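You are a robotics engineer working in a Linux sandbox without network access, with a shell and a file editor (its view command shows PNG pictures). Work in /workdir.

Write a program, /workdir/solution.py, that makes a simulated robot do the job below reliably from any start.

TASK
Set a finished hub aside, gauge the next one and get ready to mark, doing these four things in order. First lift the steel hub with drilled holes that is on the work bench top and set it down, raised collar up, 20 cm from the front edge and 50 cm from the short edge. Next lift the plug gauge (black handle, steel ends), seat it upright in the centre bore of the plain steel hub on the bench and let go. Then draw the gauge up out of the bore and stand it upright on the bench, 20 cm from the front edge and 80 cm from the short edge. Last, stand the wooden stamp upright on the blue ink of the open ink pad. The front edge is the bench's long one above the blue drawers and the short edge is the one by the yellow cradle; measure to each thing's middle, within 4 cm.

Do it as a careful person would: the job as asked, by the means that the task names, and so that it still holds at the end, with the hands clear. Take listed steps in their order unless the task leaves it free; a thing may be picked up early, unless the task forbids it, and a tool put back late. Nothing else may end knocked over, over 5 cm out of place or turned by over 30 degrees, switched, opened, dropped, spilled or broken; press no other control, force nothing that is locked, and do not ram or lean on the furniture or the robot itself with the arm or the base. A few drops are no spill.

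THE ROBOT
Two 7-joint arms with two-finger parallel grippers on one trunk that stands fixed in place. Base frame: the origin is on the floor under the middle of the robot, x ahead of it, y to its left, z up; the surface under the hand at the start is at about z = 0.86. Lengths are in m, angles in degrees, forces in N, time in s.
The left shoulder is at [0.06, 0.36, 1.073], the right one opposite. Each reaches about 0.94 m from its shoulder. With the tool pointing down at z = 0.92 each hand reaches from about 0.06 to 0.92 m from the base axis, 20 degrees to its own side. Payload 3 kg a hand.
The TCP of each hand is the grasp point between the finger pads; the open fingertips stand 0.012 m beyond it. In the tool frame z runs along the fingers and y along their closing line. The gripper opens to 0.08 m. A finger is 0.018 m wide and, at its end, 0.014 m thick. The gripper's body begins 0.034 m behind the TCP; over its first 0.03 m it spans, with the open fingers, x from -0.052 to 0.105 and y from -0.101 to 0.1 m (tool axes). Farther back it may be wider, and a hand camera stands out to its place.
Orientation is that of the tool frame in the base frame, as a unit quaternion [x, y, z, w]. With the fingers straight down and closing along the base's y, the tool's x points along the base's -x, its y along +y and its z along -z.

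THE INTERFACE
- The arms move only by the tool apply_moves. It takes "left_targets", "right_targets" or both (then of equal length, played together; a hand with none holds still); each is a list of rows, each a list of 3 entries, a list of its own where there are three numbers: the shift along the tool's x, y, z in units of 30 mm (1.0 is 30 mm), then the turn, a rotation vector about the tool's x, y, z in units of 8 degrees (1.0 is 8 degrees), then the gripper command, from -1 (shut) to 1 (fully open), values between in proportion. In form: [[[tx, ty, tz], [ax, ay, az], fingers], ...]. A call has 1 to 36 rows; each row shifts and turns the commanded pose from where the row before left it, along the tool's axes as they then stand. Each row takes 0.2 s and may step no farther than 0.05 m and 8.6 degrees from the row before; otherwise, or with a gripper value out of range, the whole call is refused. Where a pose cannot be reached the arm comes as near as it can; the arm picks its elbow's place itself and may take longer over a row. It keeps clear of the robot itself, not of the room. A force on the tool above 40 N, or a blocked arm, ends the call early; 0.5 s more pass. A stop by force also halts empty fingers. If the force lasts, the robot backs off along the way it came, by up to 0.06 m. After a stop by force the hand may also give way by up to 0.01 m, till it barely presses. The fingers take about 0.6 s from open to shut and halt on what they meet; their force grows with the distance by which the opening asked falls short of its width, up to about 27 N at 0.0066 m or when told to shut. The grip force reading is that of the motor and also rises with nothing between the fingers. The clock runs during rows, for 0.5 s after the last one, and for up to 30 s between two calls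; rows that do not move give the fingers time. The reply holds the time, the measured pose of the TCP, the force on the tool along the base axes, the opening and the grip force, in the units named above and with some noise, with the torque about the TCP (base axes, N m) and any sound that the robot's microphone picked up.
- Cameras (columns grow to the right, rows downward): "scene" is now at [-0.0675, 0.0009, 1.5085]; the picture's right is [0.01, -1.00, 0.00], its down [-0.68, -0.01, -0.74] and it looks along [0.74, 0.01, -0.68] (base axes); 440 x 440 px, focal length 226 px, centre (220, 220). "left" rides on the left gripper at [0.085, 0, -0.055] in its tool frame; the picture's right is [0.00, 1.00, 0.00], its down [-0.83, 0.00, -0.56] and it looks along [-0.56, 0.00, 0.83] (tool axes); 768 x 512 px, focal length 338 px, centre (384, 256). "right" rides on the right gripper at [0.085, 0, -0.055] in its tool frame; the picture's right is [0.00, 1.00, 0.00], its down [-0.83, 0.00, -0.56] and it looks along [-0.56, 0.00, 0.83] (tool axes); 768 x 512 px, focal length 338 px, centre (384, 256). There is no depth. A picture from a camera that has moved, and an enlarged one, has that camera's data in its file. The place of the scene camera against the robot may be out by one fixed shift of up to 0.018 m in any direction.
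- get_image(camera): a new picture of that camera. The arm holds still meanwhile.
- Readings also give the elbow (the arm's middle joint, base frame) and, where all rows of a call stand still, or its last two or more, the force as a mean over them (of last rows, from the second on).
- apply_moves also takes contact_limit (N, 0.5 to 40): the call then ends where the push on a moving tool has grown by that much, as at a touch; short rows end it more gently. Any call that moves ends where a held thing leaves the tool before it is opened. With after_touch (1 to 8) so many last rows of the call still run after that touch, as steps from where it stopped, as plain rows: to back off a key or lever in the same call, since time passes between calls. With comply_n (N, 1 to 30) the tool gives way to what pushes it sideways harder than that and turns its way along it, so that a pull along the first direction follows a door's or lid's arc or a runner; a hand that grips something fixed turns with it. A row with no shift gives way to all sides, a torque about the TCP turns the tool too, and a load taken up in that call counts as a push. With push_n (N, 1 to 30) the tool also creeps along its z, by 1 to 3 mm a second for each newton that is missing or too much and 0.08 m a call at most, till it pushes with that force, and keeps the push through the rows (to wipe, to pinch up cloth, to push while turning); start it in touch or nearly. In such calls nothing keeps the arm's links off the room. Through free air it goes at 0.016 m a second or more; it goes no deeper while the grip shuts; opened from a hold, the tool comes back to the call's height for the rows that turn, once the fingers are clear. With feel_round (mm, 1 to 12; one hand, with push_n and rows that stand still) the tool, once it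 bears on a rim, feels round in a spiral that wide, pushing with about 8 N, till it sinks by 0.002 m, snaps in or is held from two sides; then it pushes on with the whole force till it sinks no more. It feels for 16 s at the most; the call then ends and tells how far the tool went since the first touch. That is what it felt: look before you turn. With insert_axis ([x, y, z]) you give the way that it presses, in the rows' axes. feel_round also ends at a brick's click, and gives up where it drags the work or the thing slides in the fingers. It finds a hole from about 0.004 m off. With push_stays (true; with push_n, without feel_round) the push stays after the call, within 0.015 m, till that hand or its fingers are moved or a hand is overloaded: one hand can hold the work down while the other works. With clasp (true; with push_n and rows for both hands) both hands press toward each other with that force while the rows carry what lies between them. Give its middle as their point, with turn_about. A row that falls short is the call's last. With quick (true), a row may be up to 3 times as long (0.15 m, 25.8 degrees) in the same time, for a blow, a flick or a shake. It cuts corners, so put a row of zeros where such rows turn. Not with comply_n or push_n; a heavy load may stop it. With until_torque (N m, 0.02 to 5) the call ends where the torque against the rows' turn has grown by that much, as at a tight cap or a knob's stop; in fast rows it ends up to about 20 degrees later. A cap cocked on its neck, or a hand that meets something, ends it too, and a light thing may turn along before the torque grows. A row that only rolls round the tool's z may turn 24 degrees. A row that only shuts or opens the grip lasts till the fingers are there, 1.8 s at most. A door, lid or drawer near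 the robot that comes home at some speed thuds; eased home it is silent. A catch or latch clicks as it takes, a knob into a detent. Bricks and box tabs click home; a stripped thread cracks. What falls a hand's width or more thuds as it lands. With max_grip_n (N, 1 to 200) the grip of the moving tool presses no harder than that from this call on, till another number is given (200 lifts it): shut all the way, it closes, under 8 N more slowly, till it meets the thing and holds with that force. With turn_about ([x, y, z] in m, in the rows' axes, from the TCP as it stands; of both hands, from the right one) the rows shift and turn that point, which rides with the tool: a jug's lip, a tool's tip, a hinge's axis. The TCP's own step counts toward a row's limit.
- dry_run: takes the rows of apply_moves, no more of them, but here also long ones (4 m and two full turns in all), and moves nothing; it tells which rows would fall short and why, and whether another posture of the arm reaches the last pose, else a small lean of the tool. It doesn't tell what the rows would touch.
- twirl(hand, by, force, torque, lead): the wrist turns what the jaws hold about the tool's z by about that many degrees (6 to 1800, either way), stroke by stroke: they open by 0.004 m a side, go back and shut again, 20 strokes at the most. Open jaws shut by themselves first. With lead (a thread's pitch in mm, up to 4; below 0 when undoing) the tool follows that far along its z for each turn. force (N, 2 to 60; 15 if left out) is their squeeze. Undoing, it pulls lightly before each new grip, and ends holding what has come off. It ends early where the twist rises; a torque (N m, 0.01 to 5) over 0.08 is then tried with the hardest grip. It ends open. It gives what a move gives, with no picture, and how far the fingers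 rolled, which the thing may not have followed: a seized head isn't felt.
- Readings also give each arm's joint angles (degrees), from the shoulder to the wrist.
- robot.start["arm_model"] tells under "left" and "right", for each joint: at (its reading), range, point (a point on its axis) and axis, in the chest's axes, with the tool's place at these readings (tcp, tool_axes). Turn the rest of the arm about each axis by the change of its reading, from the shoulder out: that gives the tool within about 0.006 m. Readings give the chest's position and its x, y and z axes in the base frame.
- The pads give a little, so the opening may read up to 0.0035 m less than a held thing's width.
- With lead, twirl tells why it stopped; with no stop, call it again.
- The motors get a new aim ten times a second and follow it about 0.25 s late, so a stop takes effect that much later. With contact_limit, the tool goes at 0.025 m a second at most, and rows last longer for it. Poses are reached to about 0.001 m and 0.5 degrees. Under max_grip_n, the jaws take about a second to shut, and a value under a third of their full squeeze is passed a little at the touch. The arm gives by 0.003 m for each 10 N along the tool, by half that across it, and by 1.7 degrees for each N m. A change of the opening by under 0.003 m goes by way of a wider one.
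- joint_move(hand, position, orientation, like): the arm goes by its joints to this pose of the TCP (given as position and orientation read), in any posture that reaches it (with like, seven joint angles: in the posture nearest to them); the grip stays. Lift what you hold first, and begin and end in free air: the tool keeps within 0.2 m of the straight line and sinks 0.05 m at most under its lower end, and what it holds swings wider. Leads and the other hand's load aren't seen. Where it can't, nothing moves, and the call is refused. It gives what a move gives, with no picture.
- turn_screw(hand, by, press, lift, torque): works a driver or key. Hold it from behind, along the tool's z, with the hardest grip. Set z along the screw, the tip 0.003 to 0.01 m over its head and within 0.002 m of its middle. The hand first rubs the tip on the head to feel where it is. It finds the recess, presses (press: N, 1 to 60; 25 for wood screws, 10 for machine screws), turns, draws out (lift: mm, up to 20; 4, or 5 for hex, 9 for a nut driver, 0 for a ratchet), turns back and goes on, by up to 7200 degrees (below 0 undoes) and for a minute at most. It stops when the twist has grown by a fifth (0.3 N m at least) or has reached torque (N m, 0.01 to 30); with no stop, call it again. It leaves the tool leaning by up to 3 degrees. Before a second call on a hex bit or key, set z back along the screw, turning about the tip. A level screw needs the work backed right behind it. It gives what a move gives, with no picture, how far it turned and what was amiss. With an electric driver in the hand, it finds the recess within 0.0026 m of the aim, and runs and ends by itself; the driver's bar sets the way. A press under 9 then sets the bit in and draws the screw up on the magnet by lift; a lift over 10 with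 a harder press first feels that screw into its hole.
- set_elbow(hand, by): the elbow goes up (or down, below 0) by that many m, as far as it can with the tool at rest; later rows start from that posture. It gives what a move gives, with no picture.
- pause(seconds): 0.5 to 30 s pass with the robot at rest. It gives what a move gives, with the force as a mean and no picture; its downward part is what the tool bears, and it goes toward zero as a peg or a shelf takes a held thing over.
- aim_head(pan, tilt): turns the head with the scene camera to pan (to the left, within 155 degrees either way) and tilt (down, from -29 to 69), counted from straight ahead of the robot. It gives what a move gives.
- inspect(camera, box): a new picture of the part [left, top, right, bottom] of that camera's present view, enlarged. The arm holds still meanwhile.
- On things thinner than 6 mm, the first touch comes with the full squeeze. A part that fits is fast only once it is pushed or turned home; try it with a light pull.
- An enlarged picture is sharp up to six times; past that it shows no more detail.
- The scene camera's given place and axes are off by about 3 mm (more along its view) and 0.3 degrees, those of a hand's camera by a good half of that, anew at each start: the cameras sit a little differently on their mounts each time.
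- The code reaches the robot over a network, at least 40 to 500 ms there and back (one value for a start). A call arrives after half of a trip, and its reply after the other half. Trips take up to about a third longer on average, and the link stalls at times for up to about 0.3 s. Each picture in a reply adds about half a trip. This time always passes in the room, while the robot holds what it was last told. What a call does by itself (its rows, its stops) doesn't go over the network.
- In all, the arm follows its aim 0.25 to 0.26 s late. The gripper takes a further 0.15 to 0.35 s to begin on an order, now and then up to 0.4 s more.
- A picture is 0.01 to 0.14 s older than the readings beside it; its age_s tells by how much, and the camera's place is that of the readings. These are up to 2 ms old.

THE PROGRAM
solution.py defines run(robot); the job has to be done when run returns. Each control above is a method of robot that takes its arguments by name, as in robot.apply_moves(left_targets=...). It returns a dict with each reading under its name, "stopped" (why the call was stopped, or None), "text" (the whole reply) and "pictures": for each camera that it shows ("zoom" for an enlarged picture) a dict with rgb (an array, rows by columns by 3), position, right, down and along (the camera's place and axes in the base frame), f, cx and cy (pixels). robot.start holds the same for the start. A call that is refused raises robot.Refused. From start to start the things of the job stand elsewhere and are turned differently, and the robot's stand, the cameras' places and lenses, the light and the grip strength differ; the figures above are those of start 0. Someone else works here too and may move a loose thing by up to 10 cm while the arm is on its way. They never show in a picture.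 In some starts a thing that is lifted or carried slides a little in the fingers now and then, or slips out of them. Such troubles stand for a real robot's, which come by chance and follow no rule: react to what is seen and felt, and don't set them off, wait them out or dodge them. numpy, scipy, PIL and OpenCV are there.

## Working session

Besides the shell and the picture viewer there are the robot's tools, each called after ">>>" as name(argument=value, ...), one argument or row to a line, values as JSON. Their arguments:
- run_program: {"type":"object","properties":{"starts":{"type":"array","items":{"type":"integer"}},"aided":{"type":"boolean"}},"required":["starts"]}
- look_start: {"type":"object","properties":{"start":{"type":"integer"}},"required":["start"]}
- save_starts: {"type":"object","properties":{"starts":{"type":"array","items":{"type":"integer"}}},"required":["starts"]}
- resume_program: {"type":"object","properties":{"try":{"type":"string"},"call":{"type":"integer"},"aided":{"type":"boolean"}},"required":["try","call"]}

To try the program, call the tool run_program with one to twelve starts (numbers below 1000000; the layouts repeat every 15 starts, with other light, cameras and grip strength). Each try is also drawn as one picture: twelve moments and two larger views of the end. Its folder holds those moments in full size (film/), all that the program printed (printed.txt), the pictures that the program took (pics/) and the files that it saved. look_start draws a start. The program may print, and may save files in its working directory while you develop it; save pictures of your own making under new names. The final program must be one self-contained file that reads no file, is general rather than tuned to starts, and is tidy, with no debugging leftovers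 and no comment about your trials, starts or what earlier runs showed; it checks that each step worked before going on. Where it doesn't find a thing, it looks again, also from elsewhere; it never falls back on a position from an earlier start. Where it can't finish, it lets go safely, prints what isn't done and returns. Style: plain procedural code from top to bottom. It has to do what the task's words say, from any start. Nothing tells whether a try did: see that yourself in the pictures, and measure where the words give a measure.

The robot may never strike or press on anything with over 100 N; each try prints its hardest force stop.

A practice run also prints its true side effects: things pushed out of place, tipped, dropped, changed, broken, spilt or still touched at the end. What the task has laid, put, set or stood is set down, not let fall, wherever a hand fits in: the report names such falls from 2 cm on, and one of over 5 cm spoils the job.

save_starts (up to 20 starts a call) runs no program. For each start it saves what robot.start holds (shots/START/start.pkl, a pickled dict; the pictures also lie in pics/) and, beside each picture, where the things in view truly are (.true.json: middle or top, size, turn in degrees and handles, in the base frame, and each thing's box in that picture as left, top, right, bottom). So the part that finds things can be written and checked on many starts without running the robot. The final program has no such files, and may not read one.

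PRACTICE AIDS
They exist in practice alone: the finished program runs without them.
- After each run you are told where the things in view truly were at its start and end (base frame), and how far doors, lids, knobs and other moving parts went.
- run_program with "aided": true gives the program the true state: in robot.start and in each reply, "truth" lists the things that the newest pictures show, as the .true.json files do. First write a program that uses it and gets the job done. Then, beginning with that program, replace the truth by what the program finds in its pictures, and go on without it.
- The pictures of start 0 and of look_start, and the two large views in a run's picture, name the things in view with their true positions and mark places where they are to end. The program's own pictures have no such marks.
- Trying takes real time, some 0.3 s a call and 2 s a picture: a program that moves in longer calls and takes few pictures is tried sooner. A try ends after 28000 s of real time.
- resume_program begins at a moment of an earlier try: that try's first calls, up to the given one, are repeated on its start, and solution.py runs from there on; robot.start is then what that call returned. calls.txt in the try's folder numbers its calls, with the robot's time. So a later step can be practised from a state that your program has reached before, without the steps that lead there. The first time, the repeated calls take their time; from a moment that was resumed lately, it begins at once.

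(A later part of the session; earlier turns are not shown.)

```bash
cd /workdir; cat src/p0*.py src/p1*.py src/p2*.py
```

```text
"""Set the drilled hub aside, gauge the plain hub, stand the gauge down and ink the stamp.

Lengths are in metres, angles in degrees and forces in newtons. A pose is a pair of a position
and a rotation matrix in the base frame. The origin of a thing is the middle of its underside.
"""
import itertools

import cv2
import numpy as np
from scipy import ndimage
from scipy.spatial.transform import Rotation

HANDS = ("left", "right")
THINGS = ("drilled hub", "plain hub", "gauge", "stamp", "ink")
UP = np.array([0.0, 0.0, 1.0])
BENCH_Z = 0.86

# Round things as stacks of cylinders: (radius, bottom, top).
HUB_RADIUS = 0.095
BORE_RADIUS = 0.023
HUB = [(0.0945, 0.0, 0.0135), (0.0375, 0.0135, 0.0335)]
HUB_CHAMFERS = [((0.0245, 0.034), (0.023, 0.0325)), ((0.0365, 0.034), (0.038, 0.0325)),
                ((0.0932, 0.014), (0.095, 0.0122))]
HUB_HOLES = [(0.013, 0.066, 0), (0.006, 0.078, 30), (0.006, 0.078, 60), (0.0045, 0.054, 45)]
GAUGE = [(0.0229, 0.0012, 0.029), (0.010, 0.030, 0.125), (0.0229, 0.126, 0.140)]
GAUGE_BANDS = [(0.0107, 0.0353), (0.010, 0.0413), (0.0105, 0.1133), (0.0105, 0.118)]
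STAMP_BASE = (0.0305, 0.014, 0.017)
STAMP_KNOB = [(0.008, 0.018), (0.007, 0.036), (0.011, 0.046), (0.016, 0.058), (0.015, 0.067),
              (0.009, 0.074), (0.002, 0.077)]
INK_SIZE = (0.096, 0.058)
INK_HEIGHT = 0.014

# The heights on which a thing's foot and its top may rest once it has been dropped.
ON_BENCH = [(0.0, 0.0)]
FLOORS = {"gauge": list(itertools.product((0.0, 0.007, 0.014, 0.021, 0.028, 0.034), repeat=2)),
          "stamp": list(itertools.product((0.0, INK_HEIGHT), repeat=2))}

OPEN, SHUT = 1.0, -1.0

# Where each thing is gripped, the gap and the command that hold it, the leans of the hand by
# preference, and the push that tells that the thing is down. The hub is too heavy for the pads,
# so the fingers are spread inside its bore, where their backs bite harder.
GRIPS = {
    "drilled hub": {"height": 0.030, "gap": 0.014, "hold": OPEN, "leans": (0, 5, 10, 16), "touch": 12},
    "gauge": {"height": 0.131, "gap": 0.046, "hold": SHUT, "leans": (20, 12, 30, 40, 50, 58), "touch": 5},
    "stamp": {"height": 0.059, "gap": 0.031, "hold": SHUT, "leans": (15, 0, 30, 45), "touch": 3},
}


class Trouble(Exception):
    """A step did not go as planned."""


# ---------------------------------------------------------------- geometry

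def unit(vector):
    return vector / np.maximum(np.linalg.norm(vector, axis=-1, keepdims=True), 1e-9)


def turn(axis, degrees):
    return Rotation.from_rotvec(unit(np.asarray(axis, float)) * np.radians(degrees)).as_matrix()


def turn_onto(first, second):
    return turn(np.cross(first, second), angle_between(first, second))


def heading(degrees):
    return np.array([np.cos(np.radians(degrees)), np.sin(np.radians(degrees)), 0.0])


def bearing(vector):
    return float(np.degrees(np.arctan2(vector[1], vector[0])))


def angle_between(first, second):
    return float(np.degrees(np.arccos(np.clip(unit(first) @ unit(second), -1, 1))))


def on_bench(point, height=0.0):
    return np.array([point[0], point[1], BENCH_Z + height])


def flat_distance(first, second):
    return float(np.hypot(first[0] - second[0], first[1] - second[1]))


def circle(radius, height, count):
    angles = np.linspace(0, 2 * np.pi, count, endpoint=False)
    return np.stack([radius * np.cos(angles), radius * np.sin(angles), np.full(count, height)], 1)


def box_corners(*axes):
    return np.array(list(itertools.product(*axes)), float)


def best_on_grid(score, start, spans, counts):
    """Maximise a vectorised score on ever finer grids round the best point so far."""
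    best, spans = np.array(start, float), np.array(spans, float)
    for count in counts:
        grid = best + np.array(list(itertools.product(*[np.unique(np.linspace(-s, s, count)) for s in spans])))
        scores = score(grid)
        best, spans = grid[np.argmax(scores)], spans * 2.5 / (count - 1)
    return best, float(np.max(scores))


# ---------------------------------------------------------------- pictures

def project(view, points):
    offset = points - view["position"]
    scale = view["f"] / np.maximum(offset @ view["along"], 1e-3)
    return np.stack([view["cx"] - 0.5 + scale * (offset @ view["right"]),
                     view["cy"] - 0.5 + scale * (offset @ view["down"])], -1)


def rays(view, pixels):
    """Directions through pixels, scaled to unit depth."""
    return (view["along"] + (pixels[..., :1] + 0.5 - view["cx"]) / view["f"] * view["right"]
            + (pixels[..., 1:] + 0.5 - view["cy"]) / view["f"] * view["down"])


def at_height(view, pixels, height):
    """Where the rays through pixels meet a level plane that high above the bench."""
    ray = rays(view, np.asarray(pixels, float))
    drop = BENCH_Z + height - view["position"][2]
    return view["position"] + ray * drop / np.minimum(ray[..., 2:], -1e-3)


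def sample(view, image, points):
    """Values of an image of this view at 3D points; zero outside the picture."""
    pixels = np.clip(project(view, points), -1e4, 1e4).astype(np.float32)
    values = cv2.remap(image, pixels.reshape(-1, pixels.shape[-2], 2), None, cv2.INTER_LINEAR)
    return values.reshape(pixels.shape[:-1] + image.shape[2:])


def silhouette(view, hulls):
    mask = np.zeros(view["rgb"].shape[:2], np.uint8)
    for points in hulls:
        pixels = np.round(np.clip(project(view, points), -4000, 4000) * 16).astype(np.int32)
        cv2.fillConvexPoly(mask, cv2.convexHull(pixels), 1, shift=4)
    return mask


def finger_hulls(pose, gap):
    hulls = []
    for side in (1, -1):
        pad = box_corners((-0.011, 0.011), (gap / 2 - 0.003, gap / 2 + 0.017), (-0.008, 0.013))
        shank = np.vstack([box_corners((-0.011, 0.011), (gap / 2 + 0.006, gap / 2 + 0.018), (-0.004,)),
                           box_corners((-0.014, 0.014), (gap / 2 + 0.004, gap / 2 + 0.046), (-0.045,))])
        hulls += [pose[0] + (part * (1, side, 1)) @ pose[1].T for part in (pad, shank)]
    return hulls


def camera_axes(picture):
    return Rotation.from_matrix(np.column_stack([picture[k] for k in ("right", "down", "along")])).as_matrix()


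def new_lens(picture, pose):
    """How a hand camera is said to sit on its tool, with no corrections yet."""
    return {"place": pose[1].T @ (picture["position"] - pose[0]), "axes": pose[1].T @ camera_axes(picture),
            "shift": np.zeros(3), "gain": np.ones(3)}


def make_view(picture, gap, lens):
    """A hand camera's picture with its place and colours corrected and the fingers masked."""
    rotation = camera_axes(picture) @ lens["axes"].T
    view = dict(picture, picture=picture, gap=gap, pose=(picture["position"] - rotation @ lens["place"], rotation))
    view["position"] = picture["position"] + rotation @ lens["shift"]
    view["image"] = picture["rgb"].astype(np.float32) * lens["gain"].astype(np.float32)
    view["free"] = 1 - silhouette(view, finger_hulls(view["pose"], gap)).astype(np.float32)
    return view


def level_grid(xs, ys, height):
    return np.stack(np.broadcast_arrays(xs[:, None], ys[None, :], BENCH_Z + height), -1)


def calibrate_lens(views, lens):
    """Colour gains that make the bench mid grey, and the camera's offset from its given place.

    The offset is found from the borders between the black pads and the grey fingers.
    """
    first = views[0]
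    bench = level_grid(np.arange(0.42, 0.85, 0.01), np.arange(-0.5, 0.55, 0.01), 0.0)
    colours = np.vstack([sample(view, view["image"], bench)[sample(view, view["free"], bench) > 0.99]
                         for view in views])
    gain = 128 / np.maximum(np.median(colours, 0), 10)

    grey = cv2.GaussianBlur(np.median([view["image"].mean(2) for view in views], 0), (0, 0), 1.0)
    run = np.linspace(0.12, 0.88, 12)[:, None]
    corner = np.array([0.009, first["gap"] / 2 + 0.0092, -0.005])
    border = np.vstack([corner + run * (0, 0, 0.0155), corner + run * (-0.018, 0, 0)])
    position, rotation = first["pose"]

    def contrast(shifts):
        total = 0
        for side, outward in itertools.product((1, -1), (1, -1)):
            points = (border + (0, outward * 0.0005, 0)) * (1, side, 1) - shifts[:, None]
            total = total + outward * sample(first, grey, position + points @ rotation.T).mean(1)
        return total

    shift, _ = best_on_grid(contrast, np.zeros(3), [0.005] * 3, (17, 7, 7))
    return {"gain": lens["gain"] * gain, "shift": lens["shift"] + shift}


def edge_field(view, blur):
    """Per pixel, the direction of the edge as a doubled angle, weighted by its soft strength."""
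    key = ("edges", blur)
    if key not in view:
        brightness_and_tint = np.array([[1 / 3, 1 / 3, 1 / 3], [2, -4, 2]], np.float32)
        image = cv2.GaussianBlur(view["image"] @ brightness_and_tint.T, (0, 0), blur)
        gx = cv2.Sobel(image, cv2.CV_32F, 1, 0, scale=blur / 8)
        gy = cv2.Sobel(image, cv2.CV_32F, 0, 1, scale=blur / 8)
        xx, yy, xy = (gx * gx).sum(2), (gy * gy).sum(2), (gx * gy).sum(2)
        strength = np.sqrt(xx + yy) + 1e-3
        weight = view["free"] / (strength * (strength + 6))
        view[key] = np.dstack([(xx - yy) * weight, 2 * xy * weight])
    return view[key]


def edge_support(view, blur, points, tangents):
    """How well the picture shows an edge at each 3D point that runs along its tangent."""
    run = unit(project(view, points + 0.001 * tangents) - project(view, points))
    field = sample(view, edge_field(view, blur), points)
    return -(field[..., 0] * (run[..., 0] ** 2 - run[..., 1] ** 2)
             + field[..., 1] * 2 * run[..., 0] * run[..., 1])


def hidden_by(cylinder, points, eye):
    radius, bottom, top = cylinder
    ray = eye - points
    a = np.maximum((ray[..., :2] ** 2).sum(-1), 1e-12)
    b = (ray[..., :2] * points[..., :2]).sum(-1)
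    c = (points[..., :2] ** 2).sum(-1) - (radius - 0.0005) ** 2
    root = np.sqrt(np.maximum(b * b - a * c, 0))
    rise = np.where(np.abs(ray[..., 2]) < 1e-9, 1e-9, ray[..., 2])
    ends = np.sort([(bottom + 0.0005 - points[..., 2]) / rise, (top - 0.0005 - points[..., 2]) / rise], 0)
    enter = np.maximum(np.maximum((-b - root) / a, ends[0]), 0)
    return np.minimum(np.minimum((-b + root) / a, ends[1]), 1) > enter + 1e-6


def outline(cylinders, eye, rings=()):
    """Visible edge points and their tangents of a stack of cylinders, in its own frame."""
    points, tangents = [], []
    for radius, height in [(c[0], z) for c in cylinders for z in c[1:]] + list(rings):
        ring = circle(radius, height, int(np.clip(radius * 1800, 16, 72)))
        points.append(ring)
        tangents.append(unit(np.cross(UP, ring)))
    for radius, bottom, top in cylinders:
        distance = np.hypot(*eye[:2])
        if distance > radius * 1.5:
            for side in (1, -1):
                flank = radius * heading(bearing(eye) + side * np.degrees(np.arccos(radius / distance)))
                heights = np.arange(bottom + 0.002, top, 0.004)
                points.append(flank + heights[:, None] * UP)
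                tangents.append(np.tile(UP, (len(heights), 1)))
    points, tangents = np.vstack(points), np.vstack(tangents)
    seen = ~np.any([hidden_by(cylinder, points, eye) for cylinder in cylinders], 0)
    return points[seen], tangents[seen]


def colour_masks(view):
    """Soft masks of the colours by which the things are known."""
    if "masks" not in view:
        image = cv2.GaussianBlur(view["image"], (0, 0), 0.7)
        hue, saturation, value = cv2.split(cv2.cvtColor(image / 255, cv2.COLOR_RGB2HSV))
        chroma = saturation * value
        masks = {
            "green": (hue > 95) & (hue < 165) & (saturation > 0.3) & (chroma > 0.08),
            "red": ((hue > 335) | (hue < 14)) & (saturation > 0.4) & (chroma > 0.08),
            "blue": (hue > 205) & (hue < 245) & (saturation > 0.33) & (chroma > 0.15),
            "wood": (hue > 14) & (hue < 42) & (saturation > 0.22) & (saturation < 0.8) & (chroma > 0.09),
            "black": (value < 0.28) & (chroma < 0.1),
            "steel": (saturation < 0.3) & ((image @ (0.5, -1, 0.5) > 4.5 * value) | (view["rgb"].max(2) > 250)),
        }
        for colour in ("green", "red"):
            masks["near " + colour] = ndimage.maximum_filter(masks[colour], 3)
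        view["masks"] = {name: mask * view["free"] for name, mask in masks.items()}
    return view["masks"]


def blobs(mask, least):
    """Middles and pixel lists of the connected patches of a mask."""
    count, labels, stats, middles = cv2.connectedComponentsWithStats((mask > 0.5).astype(np.uint8))
    return [(middles[i], np.argwhere(labels == i)[:, ::-1].astype(float))
            for i in range(1, count) if stats[i, cv2.CC_STAT_AREA] >= least]


# ---------------------------------------------------------------- finding things

def top_down(view, xs, ys, height):
    """The view redrawn as if from straight above; rows run along x and columns along y."""
    grid = level_grid(xs, ys, height)
    ahead = (grid - view["position"]) @ view["along"] > 0.02
    free = cv2.erode((sample(view, view["free"], grid) > 0.99) * ahead.astype(np.float32), np.ones((7, 7)))
    return {"image": sample(view, view["image"], grid), "free": free}


def edge_strength(views, starts, run, lengths, outward):
    """Median change of colour across each of some parallel lines on the bench top."""
    points = starts[:, None] + lengths[None, :, None] * run
    changes = []
    for view in views:
        inner, outer = (sample(view, view["image"], points + side * 0.003 * outward) for side in (-1, 1))
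        seen = np.all([sample(view, view["free"], points + side * 0.003 * outward) > 0.99 for side in (-1, 1)], 0)
        changes.append(np.where(seen, np.abs(inner - outer).max(-1), np.nan))
    changes = np.hstack(changes)
    return np.array([np.nanmedian(row) if np.isfinite(row).sum() > 20 else 0.0 for row in changes])


def first_edge(strength):
    """Index of the first strong peak, or None."""
    strong = np.flatnonzero(strength > max(12.0, 0.4 * strength.max()))
    return None if len(strong) == 0 else strong[0] + int(np.argmax(strength[strong[0]:strong[0] + 6]))


def find_bench(views):
    """The corner between the front and the short edge, with the directions into the bench."""
    best = None
    steps = np.arange(0.0, 0.5, 0.002)
    for skew in np.arange(-12, 12.1, 0.75):
        inward, leftward = heading(skew), heading(skew + 90)
        starts = on_bench((0.6, 0.0)) - steps[:, None] * inward
        strength = edge_strength(views, starts, leftward, np.arange(-0.5, 0.65, 0.01), inward)
        index = first_edge(strength)
        if index is not None and (best is None or strength[index] > best[0]):
            best = (strength[index], starts[index], inward, leftward)
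    if best is None:
        return None
    _, front, inward, leftward = best
    starts = front + np.arange(0.45, 1.15, 0.002)[:, None] * leftward
    index = first_edge(edge_strength(views, starts, inward, np.arange(0.01, 0.25, 0.004), leftward))
< truncated lines 333-429 >
...  ring = circle(1.0, 0.0, 72)

    def score(places):
        return sum(np.max([edge_support(view, 0.8, places[:, None] + radius * ring + height * UP, np.cross(UP, ring))
                           for radius, height in chamfer], 0).mean(1) for chamfer in HUB_CHAMFERS)

    return on_bench(best_on_grid(score, origin, [0.003] * 3, (11, 7, 5))[0])


def gauge_colours(views, origins, axes):
    """How well gauges in these poses explain the black handle and the two coloured rings."""
    facing = np.array([heading(side) for side in (-35, 0, 35)])
    total, count = np.zeros(len(axes)), np.zeros(len(axes))
    for view in views:
        offsets = view["position"] - origins
        sideways = unit(np.cross(axes, offsets))
        frames = np.stack([np.cross(sideways, axes), sideways, axes], 1)
        eyes = offsets[:, None] @ frames.transpose(0, 2, 1)
        shares, shown = [], []
        for colour, heights in (("black", np.arange(0.048, 0.108, 0.006)), ("green", [0.0385]), ("red", [0.1157])):
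            points = np.vstack([0.0105 * facing + height * UP for height in heights])
            seen = ~(hidden_by(GAUGE[0], points, eyes) | hidden_by(GAUGE[2], points, eyes))
            points = origins[:, None] + points @ frames
            free = (sample(view, view["free"], points) * seen).sum(1)
            mask = colour_masks(view)[colour if colour == "black" else "near " + colour]
            shown.append(free > 0.4 * seen.sum(1))
            shares.append(shown[-1] * (sample(view, mask, points) * seen).sum(1) / np.maximum(free, 1e-6))
        telling = np.sum(shown, 0) >= 2
        total += telling * np.sum(shares, 0) / np.maximum(np.sum(shown, 0), 1)
        count += telling
    return total / np.maximum(count, min(len(views), 2))


def gauge_rests(floors):
    """Rows of the two floors, the green ring's height and the axis, for each way of resting."""
    rests = [(foot, top, foot + 0.0385, *UP) for foot, top in floors if foot == top]
    for (foot, top), way in itertools.product(floors, range(0, 360, 4)):
        axis = unit(0.11 * heading(way) + (top - foot) * UP)
        rests.append((foot, top, foot + GAUGE[0][0] + 0.02 * axis[2], *axis))
    return np.array(rests)


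def find_gauge(views, middle, reach, floors):
    """The gauge, standing or lying, within reach of a point; it is traced from its green ring."""
    rests = gauge_rests(floors)
    axes, guesses = rests[:, 3:], []
    favour = 0.05 * (rests[:, :2].sum(1) == 0) + 0.05 * (axes[:, 2] == 1)
    for view in views:
        for pixel, patch in blobs(colour_masks(view)["green"], 3):
            toward_eye = unit(np.cross(np.cross(axes, -rays(view, pixel)), axes))
            rings = at_height(view, pixel, rests[:, 2:3] + 0.007 * toward_eye[:, 2:]) - 0.007 * toward_eye
            width = np.ptp(patch, axis=0).max() * np.linalg.norm(rings[0] - view["position"]) / view["f"]
            if flat_distance(rings[0], middle) > reach + 0.04 or width > 0.05:
                continue
            origins = rings - 0.0385 * axes
            likely = np.flatnonzero(gauge_colours([view], origins, axes) > 0.5)
            if len(likely):
                fits = gauge_colours(views, origins[likely], axes[likely]) + favour[likely]
                guesses += [(fits[i], origins[likely[i]], likely[i]) for i in np.argsort(-fits)[:4]]
    best, tried = None, []
    for _, origin, rest in sorted(guesses, key=lambda guess: -guess[0]):
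        if len(tried) == 10 or any(flat_distance(origin, place) < 0.01 and rest == other for place, other in tried):
            continue
        tried.append((origin, rest))
        rotation = turn_onto(UP, axes[rest])
        usable = showing(views, origin + np.outer(np.arange(0, 0.14, 0.01), axes[rest]), 0.6)
        if usable:
            origin, edges = fit_outline(usable, GAUGE, origin, 0.012, rotation, GAUGE_BANDS)
            colours = gauge_colours(views, origin[None], axes[rest, None])[0]
            score = (edges + colours + favour[rest] / 2) * min(len(usable), 2) / min(len(views), 2)
            if colours > 0.5 and edges > 0.15 and score > (best["score"] if best else 0.9):
                best = {"origin": origin, "rotation": rotation, "floors": [tuple(rests[rest, :2])], "score": score}
    return best


def stamp_hulls(origin, rotation):
    x, y, z = STAMP_BASE
    rings = [circle(radius, height, 14) for radius, height in STAMP_KNOB]
    parts = [box_corners((-x, x), (-y, y), (0.005, z)), np.vstack(rings[:2]), np.vstack(rings[1:3]),
             np.vstack(rings[2:])]
    return [origin + part @ rotation.T for part in parts]


def window(view, point, size):
    """The wood mask of a view cut down to a square round a point."""
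    half = int(size * view["f"] / max((point - view["position"]) @ view["along"], 0.05))
    height, width = view["free"].shape
    left, top = np.clip(project(view, point).astype(int) - half, 0, (width - 2, height - 2))
    part = np.s_[top:top + 2 * half, left:left + 2 * half]
    return dict(view, rgb=view["rgb"][part], free=view["free"][part], wood=colour_masks(view)["wood"][part],
                cx=view["cx"] - left, cy=view["cy"] - top)


def stamp_overlap(windows, origin, rotation):
    """How well a stamp in this pose covers the wood colour. Its long sides may bear a label."""
    x, y, z = STAMP_BASE
    rubber = origin + box_corners((0.001 - x, x - 0.001), (0.001 - y, y - 0.001), (0.0, 0.005)) @ rotation.T
    hulls, shares = stamp_hulls(origin, rotation), []
    for part in windows:
        eye = rotation.T @ (part["position"] - origin)
        label = origin + box_corners((0.004 - x, x - 0.004), (np.copysign(y, eye[1]),), (0.005, z - 0.001)) @ rotation.T
        drawn = silhouette(part, hulls) * part["free"] * (1 - silhouette(part, [rubber] if eye[2] < 0 else []))
        counted = np.maximum(drawn * (1 - silhouette(part, [label] if abs(eye[1]) > y else [])), part["wood"])
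        shares.append((drawn * part["wood"]).sum() / (counted.sum() + 1))
    return float(np.mean(shares))


def climb(score, start, steps, rounds=5):
    """Maximise a score by trying one step at a time, with ever shorter steps."""
    best, steps = np.array(start, float), np.array(steps, float)
    value = score(best)
    while rounds:
        trials = [best + side * step for step in np.diag(steps) for side in (1, -1)]
        values = [score(trial) for trial in trials]
        if max(values) > value:
            best, value = trials[int(np.argmax(values))], max(values)
        else:
            steps, rounds = steps / 2, rounds - 1
    return best, value


def stamp_pose(rest, floor, middle, yaw):
    """Pose of the stamp from the way it rests, its middle on the bench and its turn."""
    foot, top = floor
    slope = np.degrees((top - foot) / 0.05)
    lean, height = {"upright": (np.eye(3), 0.0), "on side": (turn((1, 0, 0), 88 - slope), STAMP_BASE[1]),
                    "on end": (turn((0, 1, 0), 107 - slope), 0.034)}[rest]
    rotation = turn(UP, yaw) @ lean
    return on_bench(np.asarray(middle[:2]) - 0.035 * rotation[:2, 2], height + foot), rotation


def find_stamp(views, middle, reach, floors):
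    """The stamp, standing or lying, within reach of a point; its outline is fitted to wood colour."""
    rests = [("upright", floor, 180, 0.05 - 2 * floor[0]) for floor in floors if floor[0] == floor[1]]
    rests += [(rest, floor, 360, -sum(floor)) for rest in ("on side", "on end") for floor in floors]
    best, tried = None, []
    for view in views:
        wood = cv2.morphologyEx(colour_masks(view)["wood"], cv2.MORPH_CLOSE, np.ones((5, 5)))
        for pixel, patch in blobs(wood, 60):
            spot = at_height(view, pixel, floors[0][0] + 0.028)
            scale = (spot - view["position"]) @ view["along"] / view["f"]
            if (flat_distance(spot, middle) > reach + 0.02 or not 0.0006 < len(patch) * scale ** 2 < 0.007
                    or np.ptp(patch, axis=0).max() * scale > 0.15
                    or any(flat_distance(spot, other) < 0.02 for other in tried)):
                continue
            tried.append(spot)
            usable = showing(views, spot + circle(0.025, 0.0, 8), 0.7) or [view]
            usable = sorted(usable, key=lambda v: np.linalg.norm(v["position"] - spot))[:6]
            windows = [window(other, spot, 0.085) for other in usable]
            for rest, floor, yaws, favour in rests:
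                def score(x):
                    return stamp_overlap(windows, *stamp_pose(rest, floor, x[:2], x[2])) + favour

                starts = sorted(([*spot[:2], yaw] for yaw in range(0, yaws, 30)), key=score)[-2:]
                if score(starts[1]) < 0.3:
                    continue
                x, value = max((climb(score, x, (0.008, 0.008, 16)) for x in starts), key=lambda fit: fit[1])
                if value > (best["score"] if best else 0.6):
                    origin, rotation = stamp_pose(rest, floor, x[:2], x[2])
                    best = {"origin": origin, "rotation": rotation, "floors": [floor], "score": value}
    return best


def find_ink(views, middle, reach):
    """The blue ink within reach of a point; the x axis of its rotation is its long side."""
    half = np.array(INK_SIZE) / 2
    run = np.linspace(-0.9, 0.9, 12)
    border = np.vstack([np.column_stack(pair) for side in (np.ones(12), -np.ones(12))
                        for pair in ((run, side), (side, run))])
    across = np.where(np.abs(border) == 1, border, 0)
    probes = [np.column_stack([border * half + depth * across, np.zeros(len(border))])
              for depth in (-0.006, -0.002, 0.002, 0.006)]
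    best, tried = None, []
    for view in views:
        for _, patch in blobs(colour_masks(view)["blue"], 150):
            centre, size, _ = cv2.minAreaRect(at_height(view, patch, INK_HEIGHT)[:, :2].astype(np.float32))
            if (flat_distance(centre, middle) > reach + 0.03 or not 0.035 < max(size) < 0.125
                    or any(flat_distance(centre, other) < 0.015 for other in tried)):
                continue
            tried.append(centre)
            usable = showing(views, on_bench(centre, INK_HEIGHT) + circle(0.04, 0.0, 12), 0.7) or [view]
            fields = [(2 * colour_masks(other)["blue"] - 1) * other["free"] for other in usable]

            def score(grid):
                turns = Rotation.from_euler("z", grid[:, 2:], degrees=True).as_matrix().transpose(0, 2, 1)
                places = np.column_stack([grid[:, :2], np.full(len(grid), BENCH_Z + INK_HEIGHT)])[:, None]
                return np.mean([side * sample(other, field, places + probe @ turns).mean(1)
                                for other, field in zip(usable, fields)
                                for side, probe in zip((1, 1, -1, -1), probes)], 0)

            grid = box_corners(*(np.arange(-0.036, 0.037, 0.006) + c for c in centre), np.arange(0, 180, 10))
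            x, value = best_on_grid(score, grid[np.argmax(score(grid))], (0.006, 0.006, 8), (5, 5, 5, 5))
            if value > (best["score"] if best else 0.35):
                best = {"origin": on_bench(x, INK_HEIGHT), "rotation": turn(UP, x[2]), "score": value}
    return best


def gauge_hulls(origin, rotation, grow=0.0):
    return [origin + np.vstack([circle(radius + grow, height, 16) for height in (bottom - grow, top + grow)])
            @ rotation.T for radius, bottom, top in GAUGE]


def fit_held_gauge(view, origin, rotation):
    """The pose of the gauge between the fingers, where it may have slid down or swung.

    One view tells a slight swing poorly, so the known axis is kept unless it is clearly wrong.
    """
    axis, closing = rotation[:, 2], view["pose"][1][:, 1]
    ahead, length = unit(np.cross(closing, axis)), 0.13
    top = origin + length * axis

    def poses(grid):
        """Each row holds the shifts ahead, along the axis and aside, and the plug's swing ahead."""
        turns = Rotation.from_rotvec(np.outer(grid[:, 3], np.cross(ahead, axis)) / length)
        return (top + grid[:, :3] @ np.array([ahead, axis, closing]) + turns.apply(origin - top),
                turns.as_matrix() @ rotation)

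    def scorer(near, blur):
        eye = near[1].T @ (view["position"] - near[0])
        points, tangents = outline(GAUGE, eye, GAUGE_BANDS)
        round_parts = (np.abs(tangents[:, 2]) < 0.5) | (np.hypot(*points[:, :2].T) > 0.02) | (blur > 2)
        points, tangents = points[round_parts], tangents[round_parts]
        facing = np.array([0.011 * heading(bearing(eye) + side) for side in (-50, -25, 0, 25, 50)])
        rings = [(cv2.GaussianBlur(colour_masks(view)[colour], (0, 0), blur), facing + height * UP)
                 for colour, height in (("green", 0.0385), ("red", 0.1157))]

        def score(grid):
            origins, rotations = poses(grid)
            origins, rotations = origins[:, None], rotations.transpose(0, 2, 1)
            colours = sum(sample(view, mask, origins + ring @ rotations).mean(1) for mask, ring in rings)
            edges = edge_support(view, blur, origins + points @ rotations, tangents @ rotations).mean(1)
            return edges + 0.06 * blur * colours
        return score

    fits = []
    for swing_span in (0.0, 0.039):
        grid = box_corners(np.arange(-0.009, 0.01, 0.003), np.arange(-0.022, 0.007, 0.002), (0.0,),
                           np.arange(-swing_span, swing_span + 0.001, 0.003))
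        best = grid[np.argmax(scorer((origin, rotation), 3.0)(grid))]
        for blur, span in ((2.0, 0.003), (1.0, 0.002), (1.0, 0.001)):
            near = [part[0] for part in poses(best[None])]
            best, value = best_on_grid(scorer(near, blur), best, (span, span, span / 2, min(span, swing_span)), (7, 5))
        fits.append((best, value))
    best, value = fits[1] if fits[1][1] > 1.05 * fits[0][1] else fits[0]
    return tuple(part[0] for part in poses(best[None])), value


def fit_held_stamp(view, origin, rotation):
    """The pose of the stamp between the fingers, where it may have slid down or turned.

    The sides of its base bear a label, so they count neither for nor against a pose.
    """
    tcp, axes = view["pose"]
    part = window(view, origin + 0.035 * rotation[:, 2], 0.08)
    x, y, z = STAMP_BASE
    top = box_corners((0.001 - x, x - 0.001), (0.003 - y, y - 0.003), (z,))

    def pose(x):
        swung = turn(axes[:, 1], x[0]) @ turn(rotation[:, 2], x[1])
        return tcp + swung @ (origin - tcp + 0.001 * x[2] * rotation[:, 2]), swung @ rotation

    def score(x):
        place, turned = pose(x)
        hulls = stamp_hulls(place, turned)
        core = silhouette(part, [place + top @ turned.T] + hulls[1:]) * part["free"]
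        stray = part["wood"] * (1 - silhouette(part, hulls))
        return (core * part["wood"]).sum() / (core.sum() + stray.sum() + 1) - 0.002 * np.abs(x).sum()

    start = max(box_corners(range(-40, 41, 8), (0,), (0, -5, -10)), key=score)
    best, value = climb(score, start, (4, 6, 2), 4)
    return pose(best if value > score(np.zeros(3)) + 0.05 else np.zeros(3)), value
```

```bash
cd /workdir; sed -n 44,150p src/p2_find.py; cat src/p3*.py
```

```text
    starts = front + np.arange(0.45, 1.15, 0.002)[:, None] * leftward
    index = first_edge(edge_strength(views, starts, inward, np.arange(0.01, 0.25, 0.004), leftward))
    return None if index is None else {"corner": starts[index], "inward": inward, "rightward": -leftward}


def bench_point(bench, from_front, from_short):
    return bench["corner"] + from_front * bench["inward"] + from_short * bench["rightward"]


def over_bench(bench, points, margin=0.0):
    offset = points - bench["corner"]
    deep, along = offset @ bench["inward"], offset @ bench["rightward"]
    return (deep > margin) & (deep < 0.85 - margin) & (along > margin) & (along < 1.6 - margin)


def fit_outline(views, cylinders, origin, span, rotation=np.eye(3), rings=()):
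    """Slide a round thing level until its outline lies on the pictures' edges."""
    distance = min(np.linalg.norm(view["position"] - origin) / view["f"] for view in views)
    for reach, counts in ((span, (13,)), (span / 4, (7, 7))):
        blur = float(np.clip(np.round(reach / 8 / distance), 1, 4))
        models = [outline(cylinders, rotation.T @ (view["position"] - origin), rings) for view in views]

        def score(places):
            places = np.column_stack([places, np.full(len(places), origin[2])])[:, None]
            return sum(edge_support(view, blur, places + points @ rotation.T, tangents @ rotation.T).mean(1)
                       for view, (points, tangents) in zip(views, models))

        place, total = best_on_grid(score, origin[:2], [reach] * 2, counts)
        origin = np.array([*place, origin[2]])
    return origin, total / len(views)


def showing(views, points, share=0.5):
    """The views in which at least that share of the points is in sight."""
    return [view for view in views if sample(view, view["free"], points[None]).mean() >= share]


def ring_response(plan, radius, cell):
    reach = int(radius / cell) + 3
    rows, columns = np.mgrid[-reach:reach + 1, -reach:reach + 1]
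    weight = np.exp(-0.5 * (np.hypot(rows, columns) - radius / cell) ** 2)
    doubled = 2 * np.arctan2(rows, columns)
    field = edge_field(plan, 1.0)
    return sum(cv2.filter2D(field[..., i], -1, (weight * wave(doubled) / weight.sum()).astype(np.float32),
                            borderType=cv2.BORDER_CONSTANT) for i, wave in enumerate((np.cos, np.sin)))


def fit_holes(views, centre):
    """Fit the drilled hub's pattern of holes near a centre; gives the centre and how clear it is."""
    rims = [(circle(radius, 0.0, int(radius * 900)), distance * heading(angle + quarter))
            for radius, distance, angle in HUB_HOLES for quarter in range(0, 360, 90)]
    points = np.vstack([rim + place for rim, place in rims])
    tangents = unit(np.cross(UP, np.vstack([rim for rim, _ in rims])))
    scale = min(np.linalg.norm(view["position"] - centre) / view["f"] for view in views)
    blur = float(np.clip(np.round(0.001 / scale), 1, 2))

    def score(grid):
        turns = Rotation.from_euler("z", grid[:, 2:], degrees=True).as_matrix().transpose(0, 2, 1)
        places = np.column_stack([grid[:, :2], np.full(len(grid), BENCH_Z + 0.014)])[:, None]
        return np.mean([edge_support(view, blur, places + points @ turns, tangents @ turns).mean(1)
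                        for view in views], 0)

    grid = box_corners(*(np.arange(-0.008, 0.009, 0.004) + c for c in centre[:2]), np.arange(0, 90, 3))
    best, value = best_on_grid(score, grid[np.argmax(score(grid))], (0.004, 0.004, 3), (5, 5, 5, 5))
    return on_bench(best), value


def find_hubs(views, middle, reach):
    """Hubs that lie collar up within reach of a point, the clearest first."""
    cell = 0.003
    xs, ys = (np.arange(m - reach - 0.11, m + reach + 0.11, cell) for m in middle[:2])
    responses = []
    for view in views:
        flange, collar = top_down(view, xs, ys, HUB[0][2]), top_down(view, xs, ys, HUB[1][2])
        responses.append(ring_response(flange, HUB[0][0], cell) * 0.5
                         + ring_response(collar, HUB[1][0], cell) * 0.25
                         + ring_response(collar, BORE_RADIUS + 0.001, cell) * 0.25)
    response = np.sort(responses, 0)[-3:].mean(0)
    peaks = np.argwhere((response == ndimage.maximum_filter(response, 41)) & (response > 0.1))
    hubs = []
    guesses = [(xs[row], ys[column]) for row, column in sorted(peaks, key=lambda peak: -response[tuple(peak)])]
    for centre in map(on_bench, guesses[:4] + [middle]):
        ring = centre + circle(0.06, 0.02, 24)
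        usable = showing(views, ring, 0.6) or showing(views, ring, 0.4)
        if usable and flat_distance(centre, middle) <= reach:
            centre, score = fit_outline(usable, HUB, centre, 0.008, rings=[(BORE_RADIUS + 0.0007, HUB[1][2])])
            flange = centre + np.vstack([circle(radius, HUB[0][2], 36) for radius in (0.05, 0.088)])[None]
            steel = (sum(sample(view, colour_masks(view)["steel"], flange).sum() for view in usable)
                     / sum(sample(view, view["free"], flange).sum() for view in usable))
            if score > 0.18 and steel > 0.3:
                nearest = sorted(usable, key=lambda view: np.linalg.norm(view["position"] - centre))[:3]
                by_holes, holes = fit_holes(nearest, centre)
                hubs.append({"origin": by_holes if holes > 0.2 else centre, "score": score, "holes": holes})
    return sorted(hubs, key=lambda hub: -hub["score"])


def fit_bore(view, origin):
    """A hub's exact place in a close view; of each chamfer, whichever edge shows is used."""
    ring = circle(1.0, 0.0, 72)

    def score(places):
        return sum(np.max([edge_support(view, 0.8, places[:, None] + radius * ring + height * UP, np.cross(UP, ring))
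                           for radius, height in chamfer], 0).mean(1) for chamfer in HUB_CHAMFERS)

    return on_bench(best_on_grid(score, origin, [0.003] * 3, (11, 7, 5))[0])



# ---------------------------------------------------------------- obstacles

CELL = 0.01
MAP_LOW = np.array([0.0, -1.0, BENCH_Z])
MAP_SHAPE = (140, 220, 60)


def stereo_points(reference, others):
    """3D points of the textured parts of a view, by a sweep of depths against other views."""
    def blurred(image):
        return cv2.blur(image, (7, 7))

    def detail(view):
        grey = cv2.GaussianBlur(view["image"].mean(2), (0, 0), 0.8)
        return grey - cv2.GaussianBlur(grey, (0, 0), 6)

    height, width = reference["free"].shape
    pixels = np.dstack(np.meshgrid(np.arange(width), np.arange(height))).astype(float)
    pattern = detail(reference)
    mean = blurred(pattern)
    variance = np.maximum(blurred(pattern * pattern) - mean * mean, 0)
    layers = [np.dstack([detail(view), view["free"]]) for view in others]
    corners = pixels[[0, 0, -1, -1], [0, -1, -1, 0]]
    inverse_depths = np.arange(0.2, 4.2, 0.025)
    best, choice = np.full((height, width), -1.0, np.float32), np.zeros((height, width), np.float32)
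    for inverse in inverse_depths:
        plane = reference["position"] + rays(reference, corners) / inverse
        match = np.ones((height, width), np.float32)
        for view, layer in zip(others, layers):
            warp = cv2.getPerspectiveTransform(corners.astype(np.float32), project(view, plane).astype(np.float32))
            other, free = cv2.split(cv2.warpPerspective(layer, warp, (width, height),
                                                        flags=cv2.INTER_LINEAR | cv2.WARP_INVERSE_MAP))
            other_mean = blurred(other)
            spread = variance + blurred(other * other) - other_mean * other_mean
            match = np.minimum(match, free * 2 * (blurred(pattern * other) - mean * other_mean) / (spread + 2))
        better = match > best
        best[better], choice[better] = match[better], inverse
    levels = np.where((best > 0.75) & (variance > 8) & (reference["free"] > 0), choice * 40, 0).astype(np.int16)
    cv2.filterSpeckles(levels, 0, 60, 1)
    good = levels > 0
    return reference["position"] + rays(reference, pixels[good]) / choice[good][:, None]


def confirmed(points, reference, witnesses):
    """The points whose colour most of the witness views that see them agree on."""
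    points = points[(points[:, 2] > BENCH_Z + 0.015) & (points[:, 0] < MAP_LOW[0] + MAP_SHAPE[0] * CELL)]
    points = points[:len(points) // 100 * 100].reshape(-1, 100, 3)
    if len(points) == 0:
        return np.zeros((0, 3))
    colour = sample(reference, reference["image"], points)
    votes = 0
    for view in witnesses:
        alike = np.abs(sample(view, view["image"], points) - colour).max(-1) < 40
        votes = votes + np.where(alike, 1, -1) * (sample(view, view["free"], points) > 0.99)
    return points[votes >= 0]


def height_map(points, known):
    """Heights of what stands on the bench, without the things that the known spheres cover."""
    for x, y, z, radius in known:
        beside = np.hypot(points[:, 0] - x, points[:, 1] - y) > radius + 0.026
        points = points[beside | (points[:, 2] > z + radius + 0.05)]
    cells = np.floor((points - MAP_LOW) / CELL).astype(int)
    cells = cells[np.all((cells >= (0, 0, 2)) & (cells < MAP_SHAPE), 1)]
    counts = np.zeros(MAP_SHAPE, np.float32)
    np.add.at(counts, tuple(cells.T), 1)
    solid = (counts >= 2) & (ndimage.uniform_filter(counts, 3) * 27 >= 30)
    labels, count = ndimage.label(ndimage.binary_dilation(solid, np.ones((3, 3, 7))))
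    grounded = np.isin(np.arange(count + 1), labels[:, :, :3])
    large = np.bincount(labels[solid], minlength=count + 1) >= 60
    solid &= (grounded | large)[labels]
    return (solid * np.arange(1, MAP_SHAPE[2] + 1)).max(2) * CELL


def distance_field(heights):
    solid = np.arange(MAP_SHAPE[2]) * CELL < heights[:, :, None] - 1e-6
    if not solid.any():
        return np.ones(MAP_SHAPE, np.float32)
    return (ndimage.distance_transform_edt(~solid) * CELL - CELL / 2).astype(np.float32)
```

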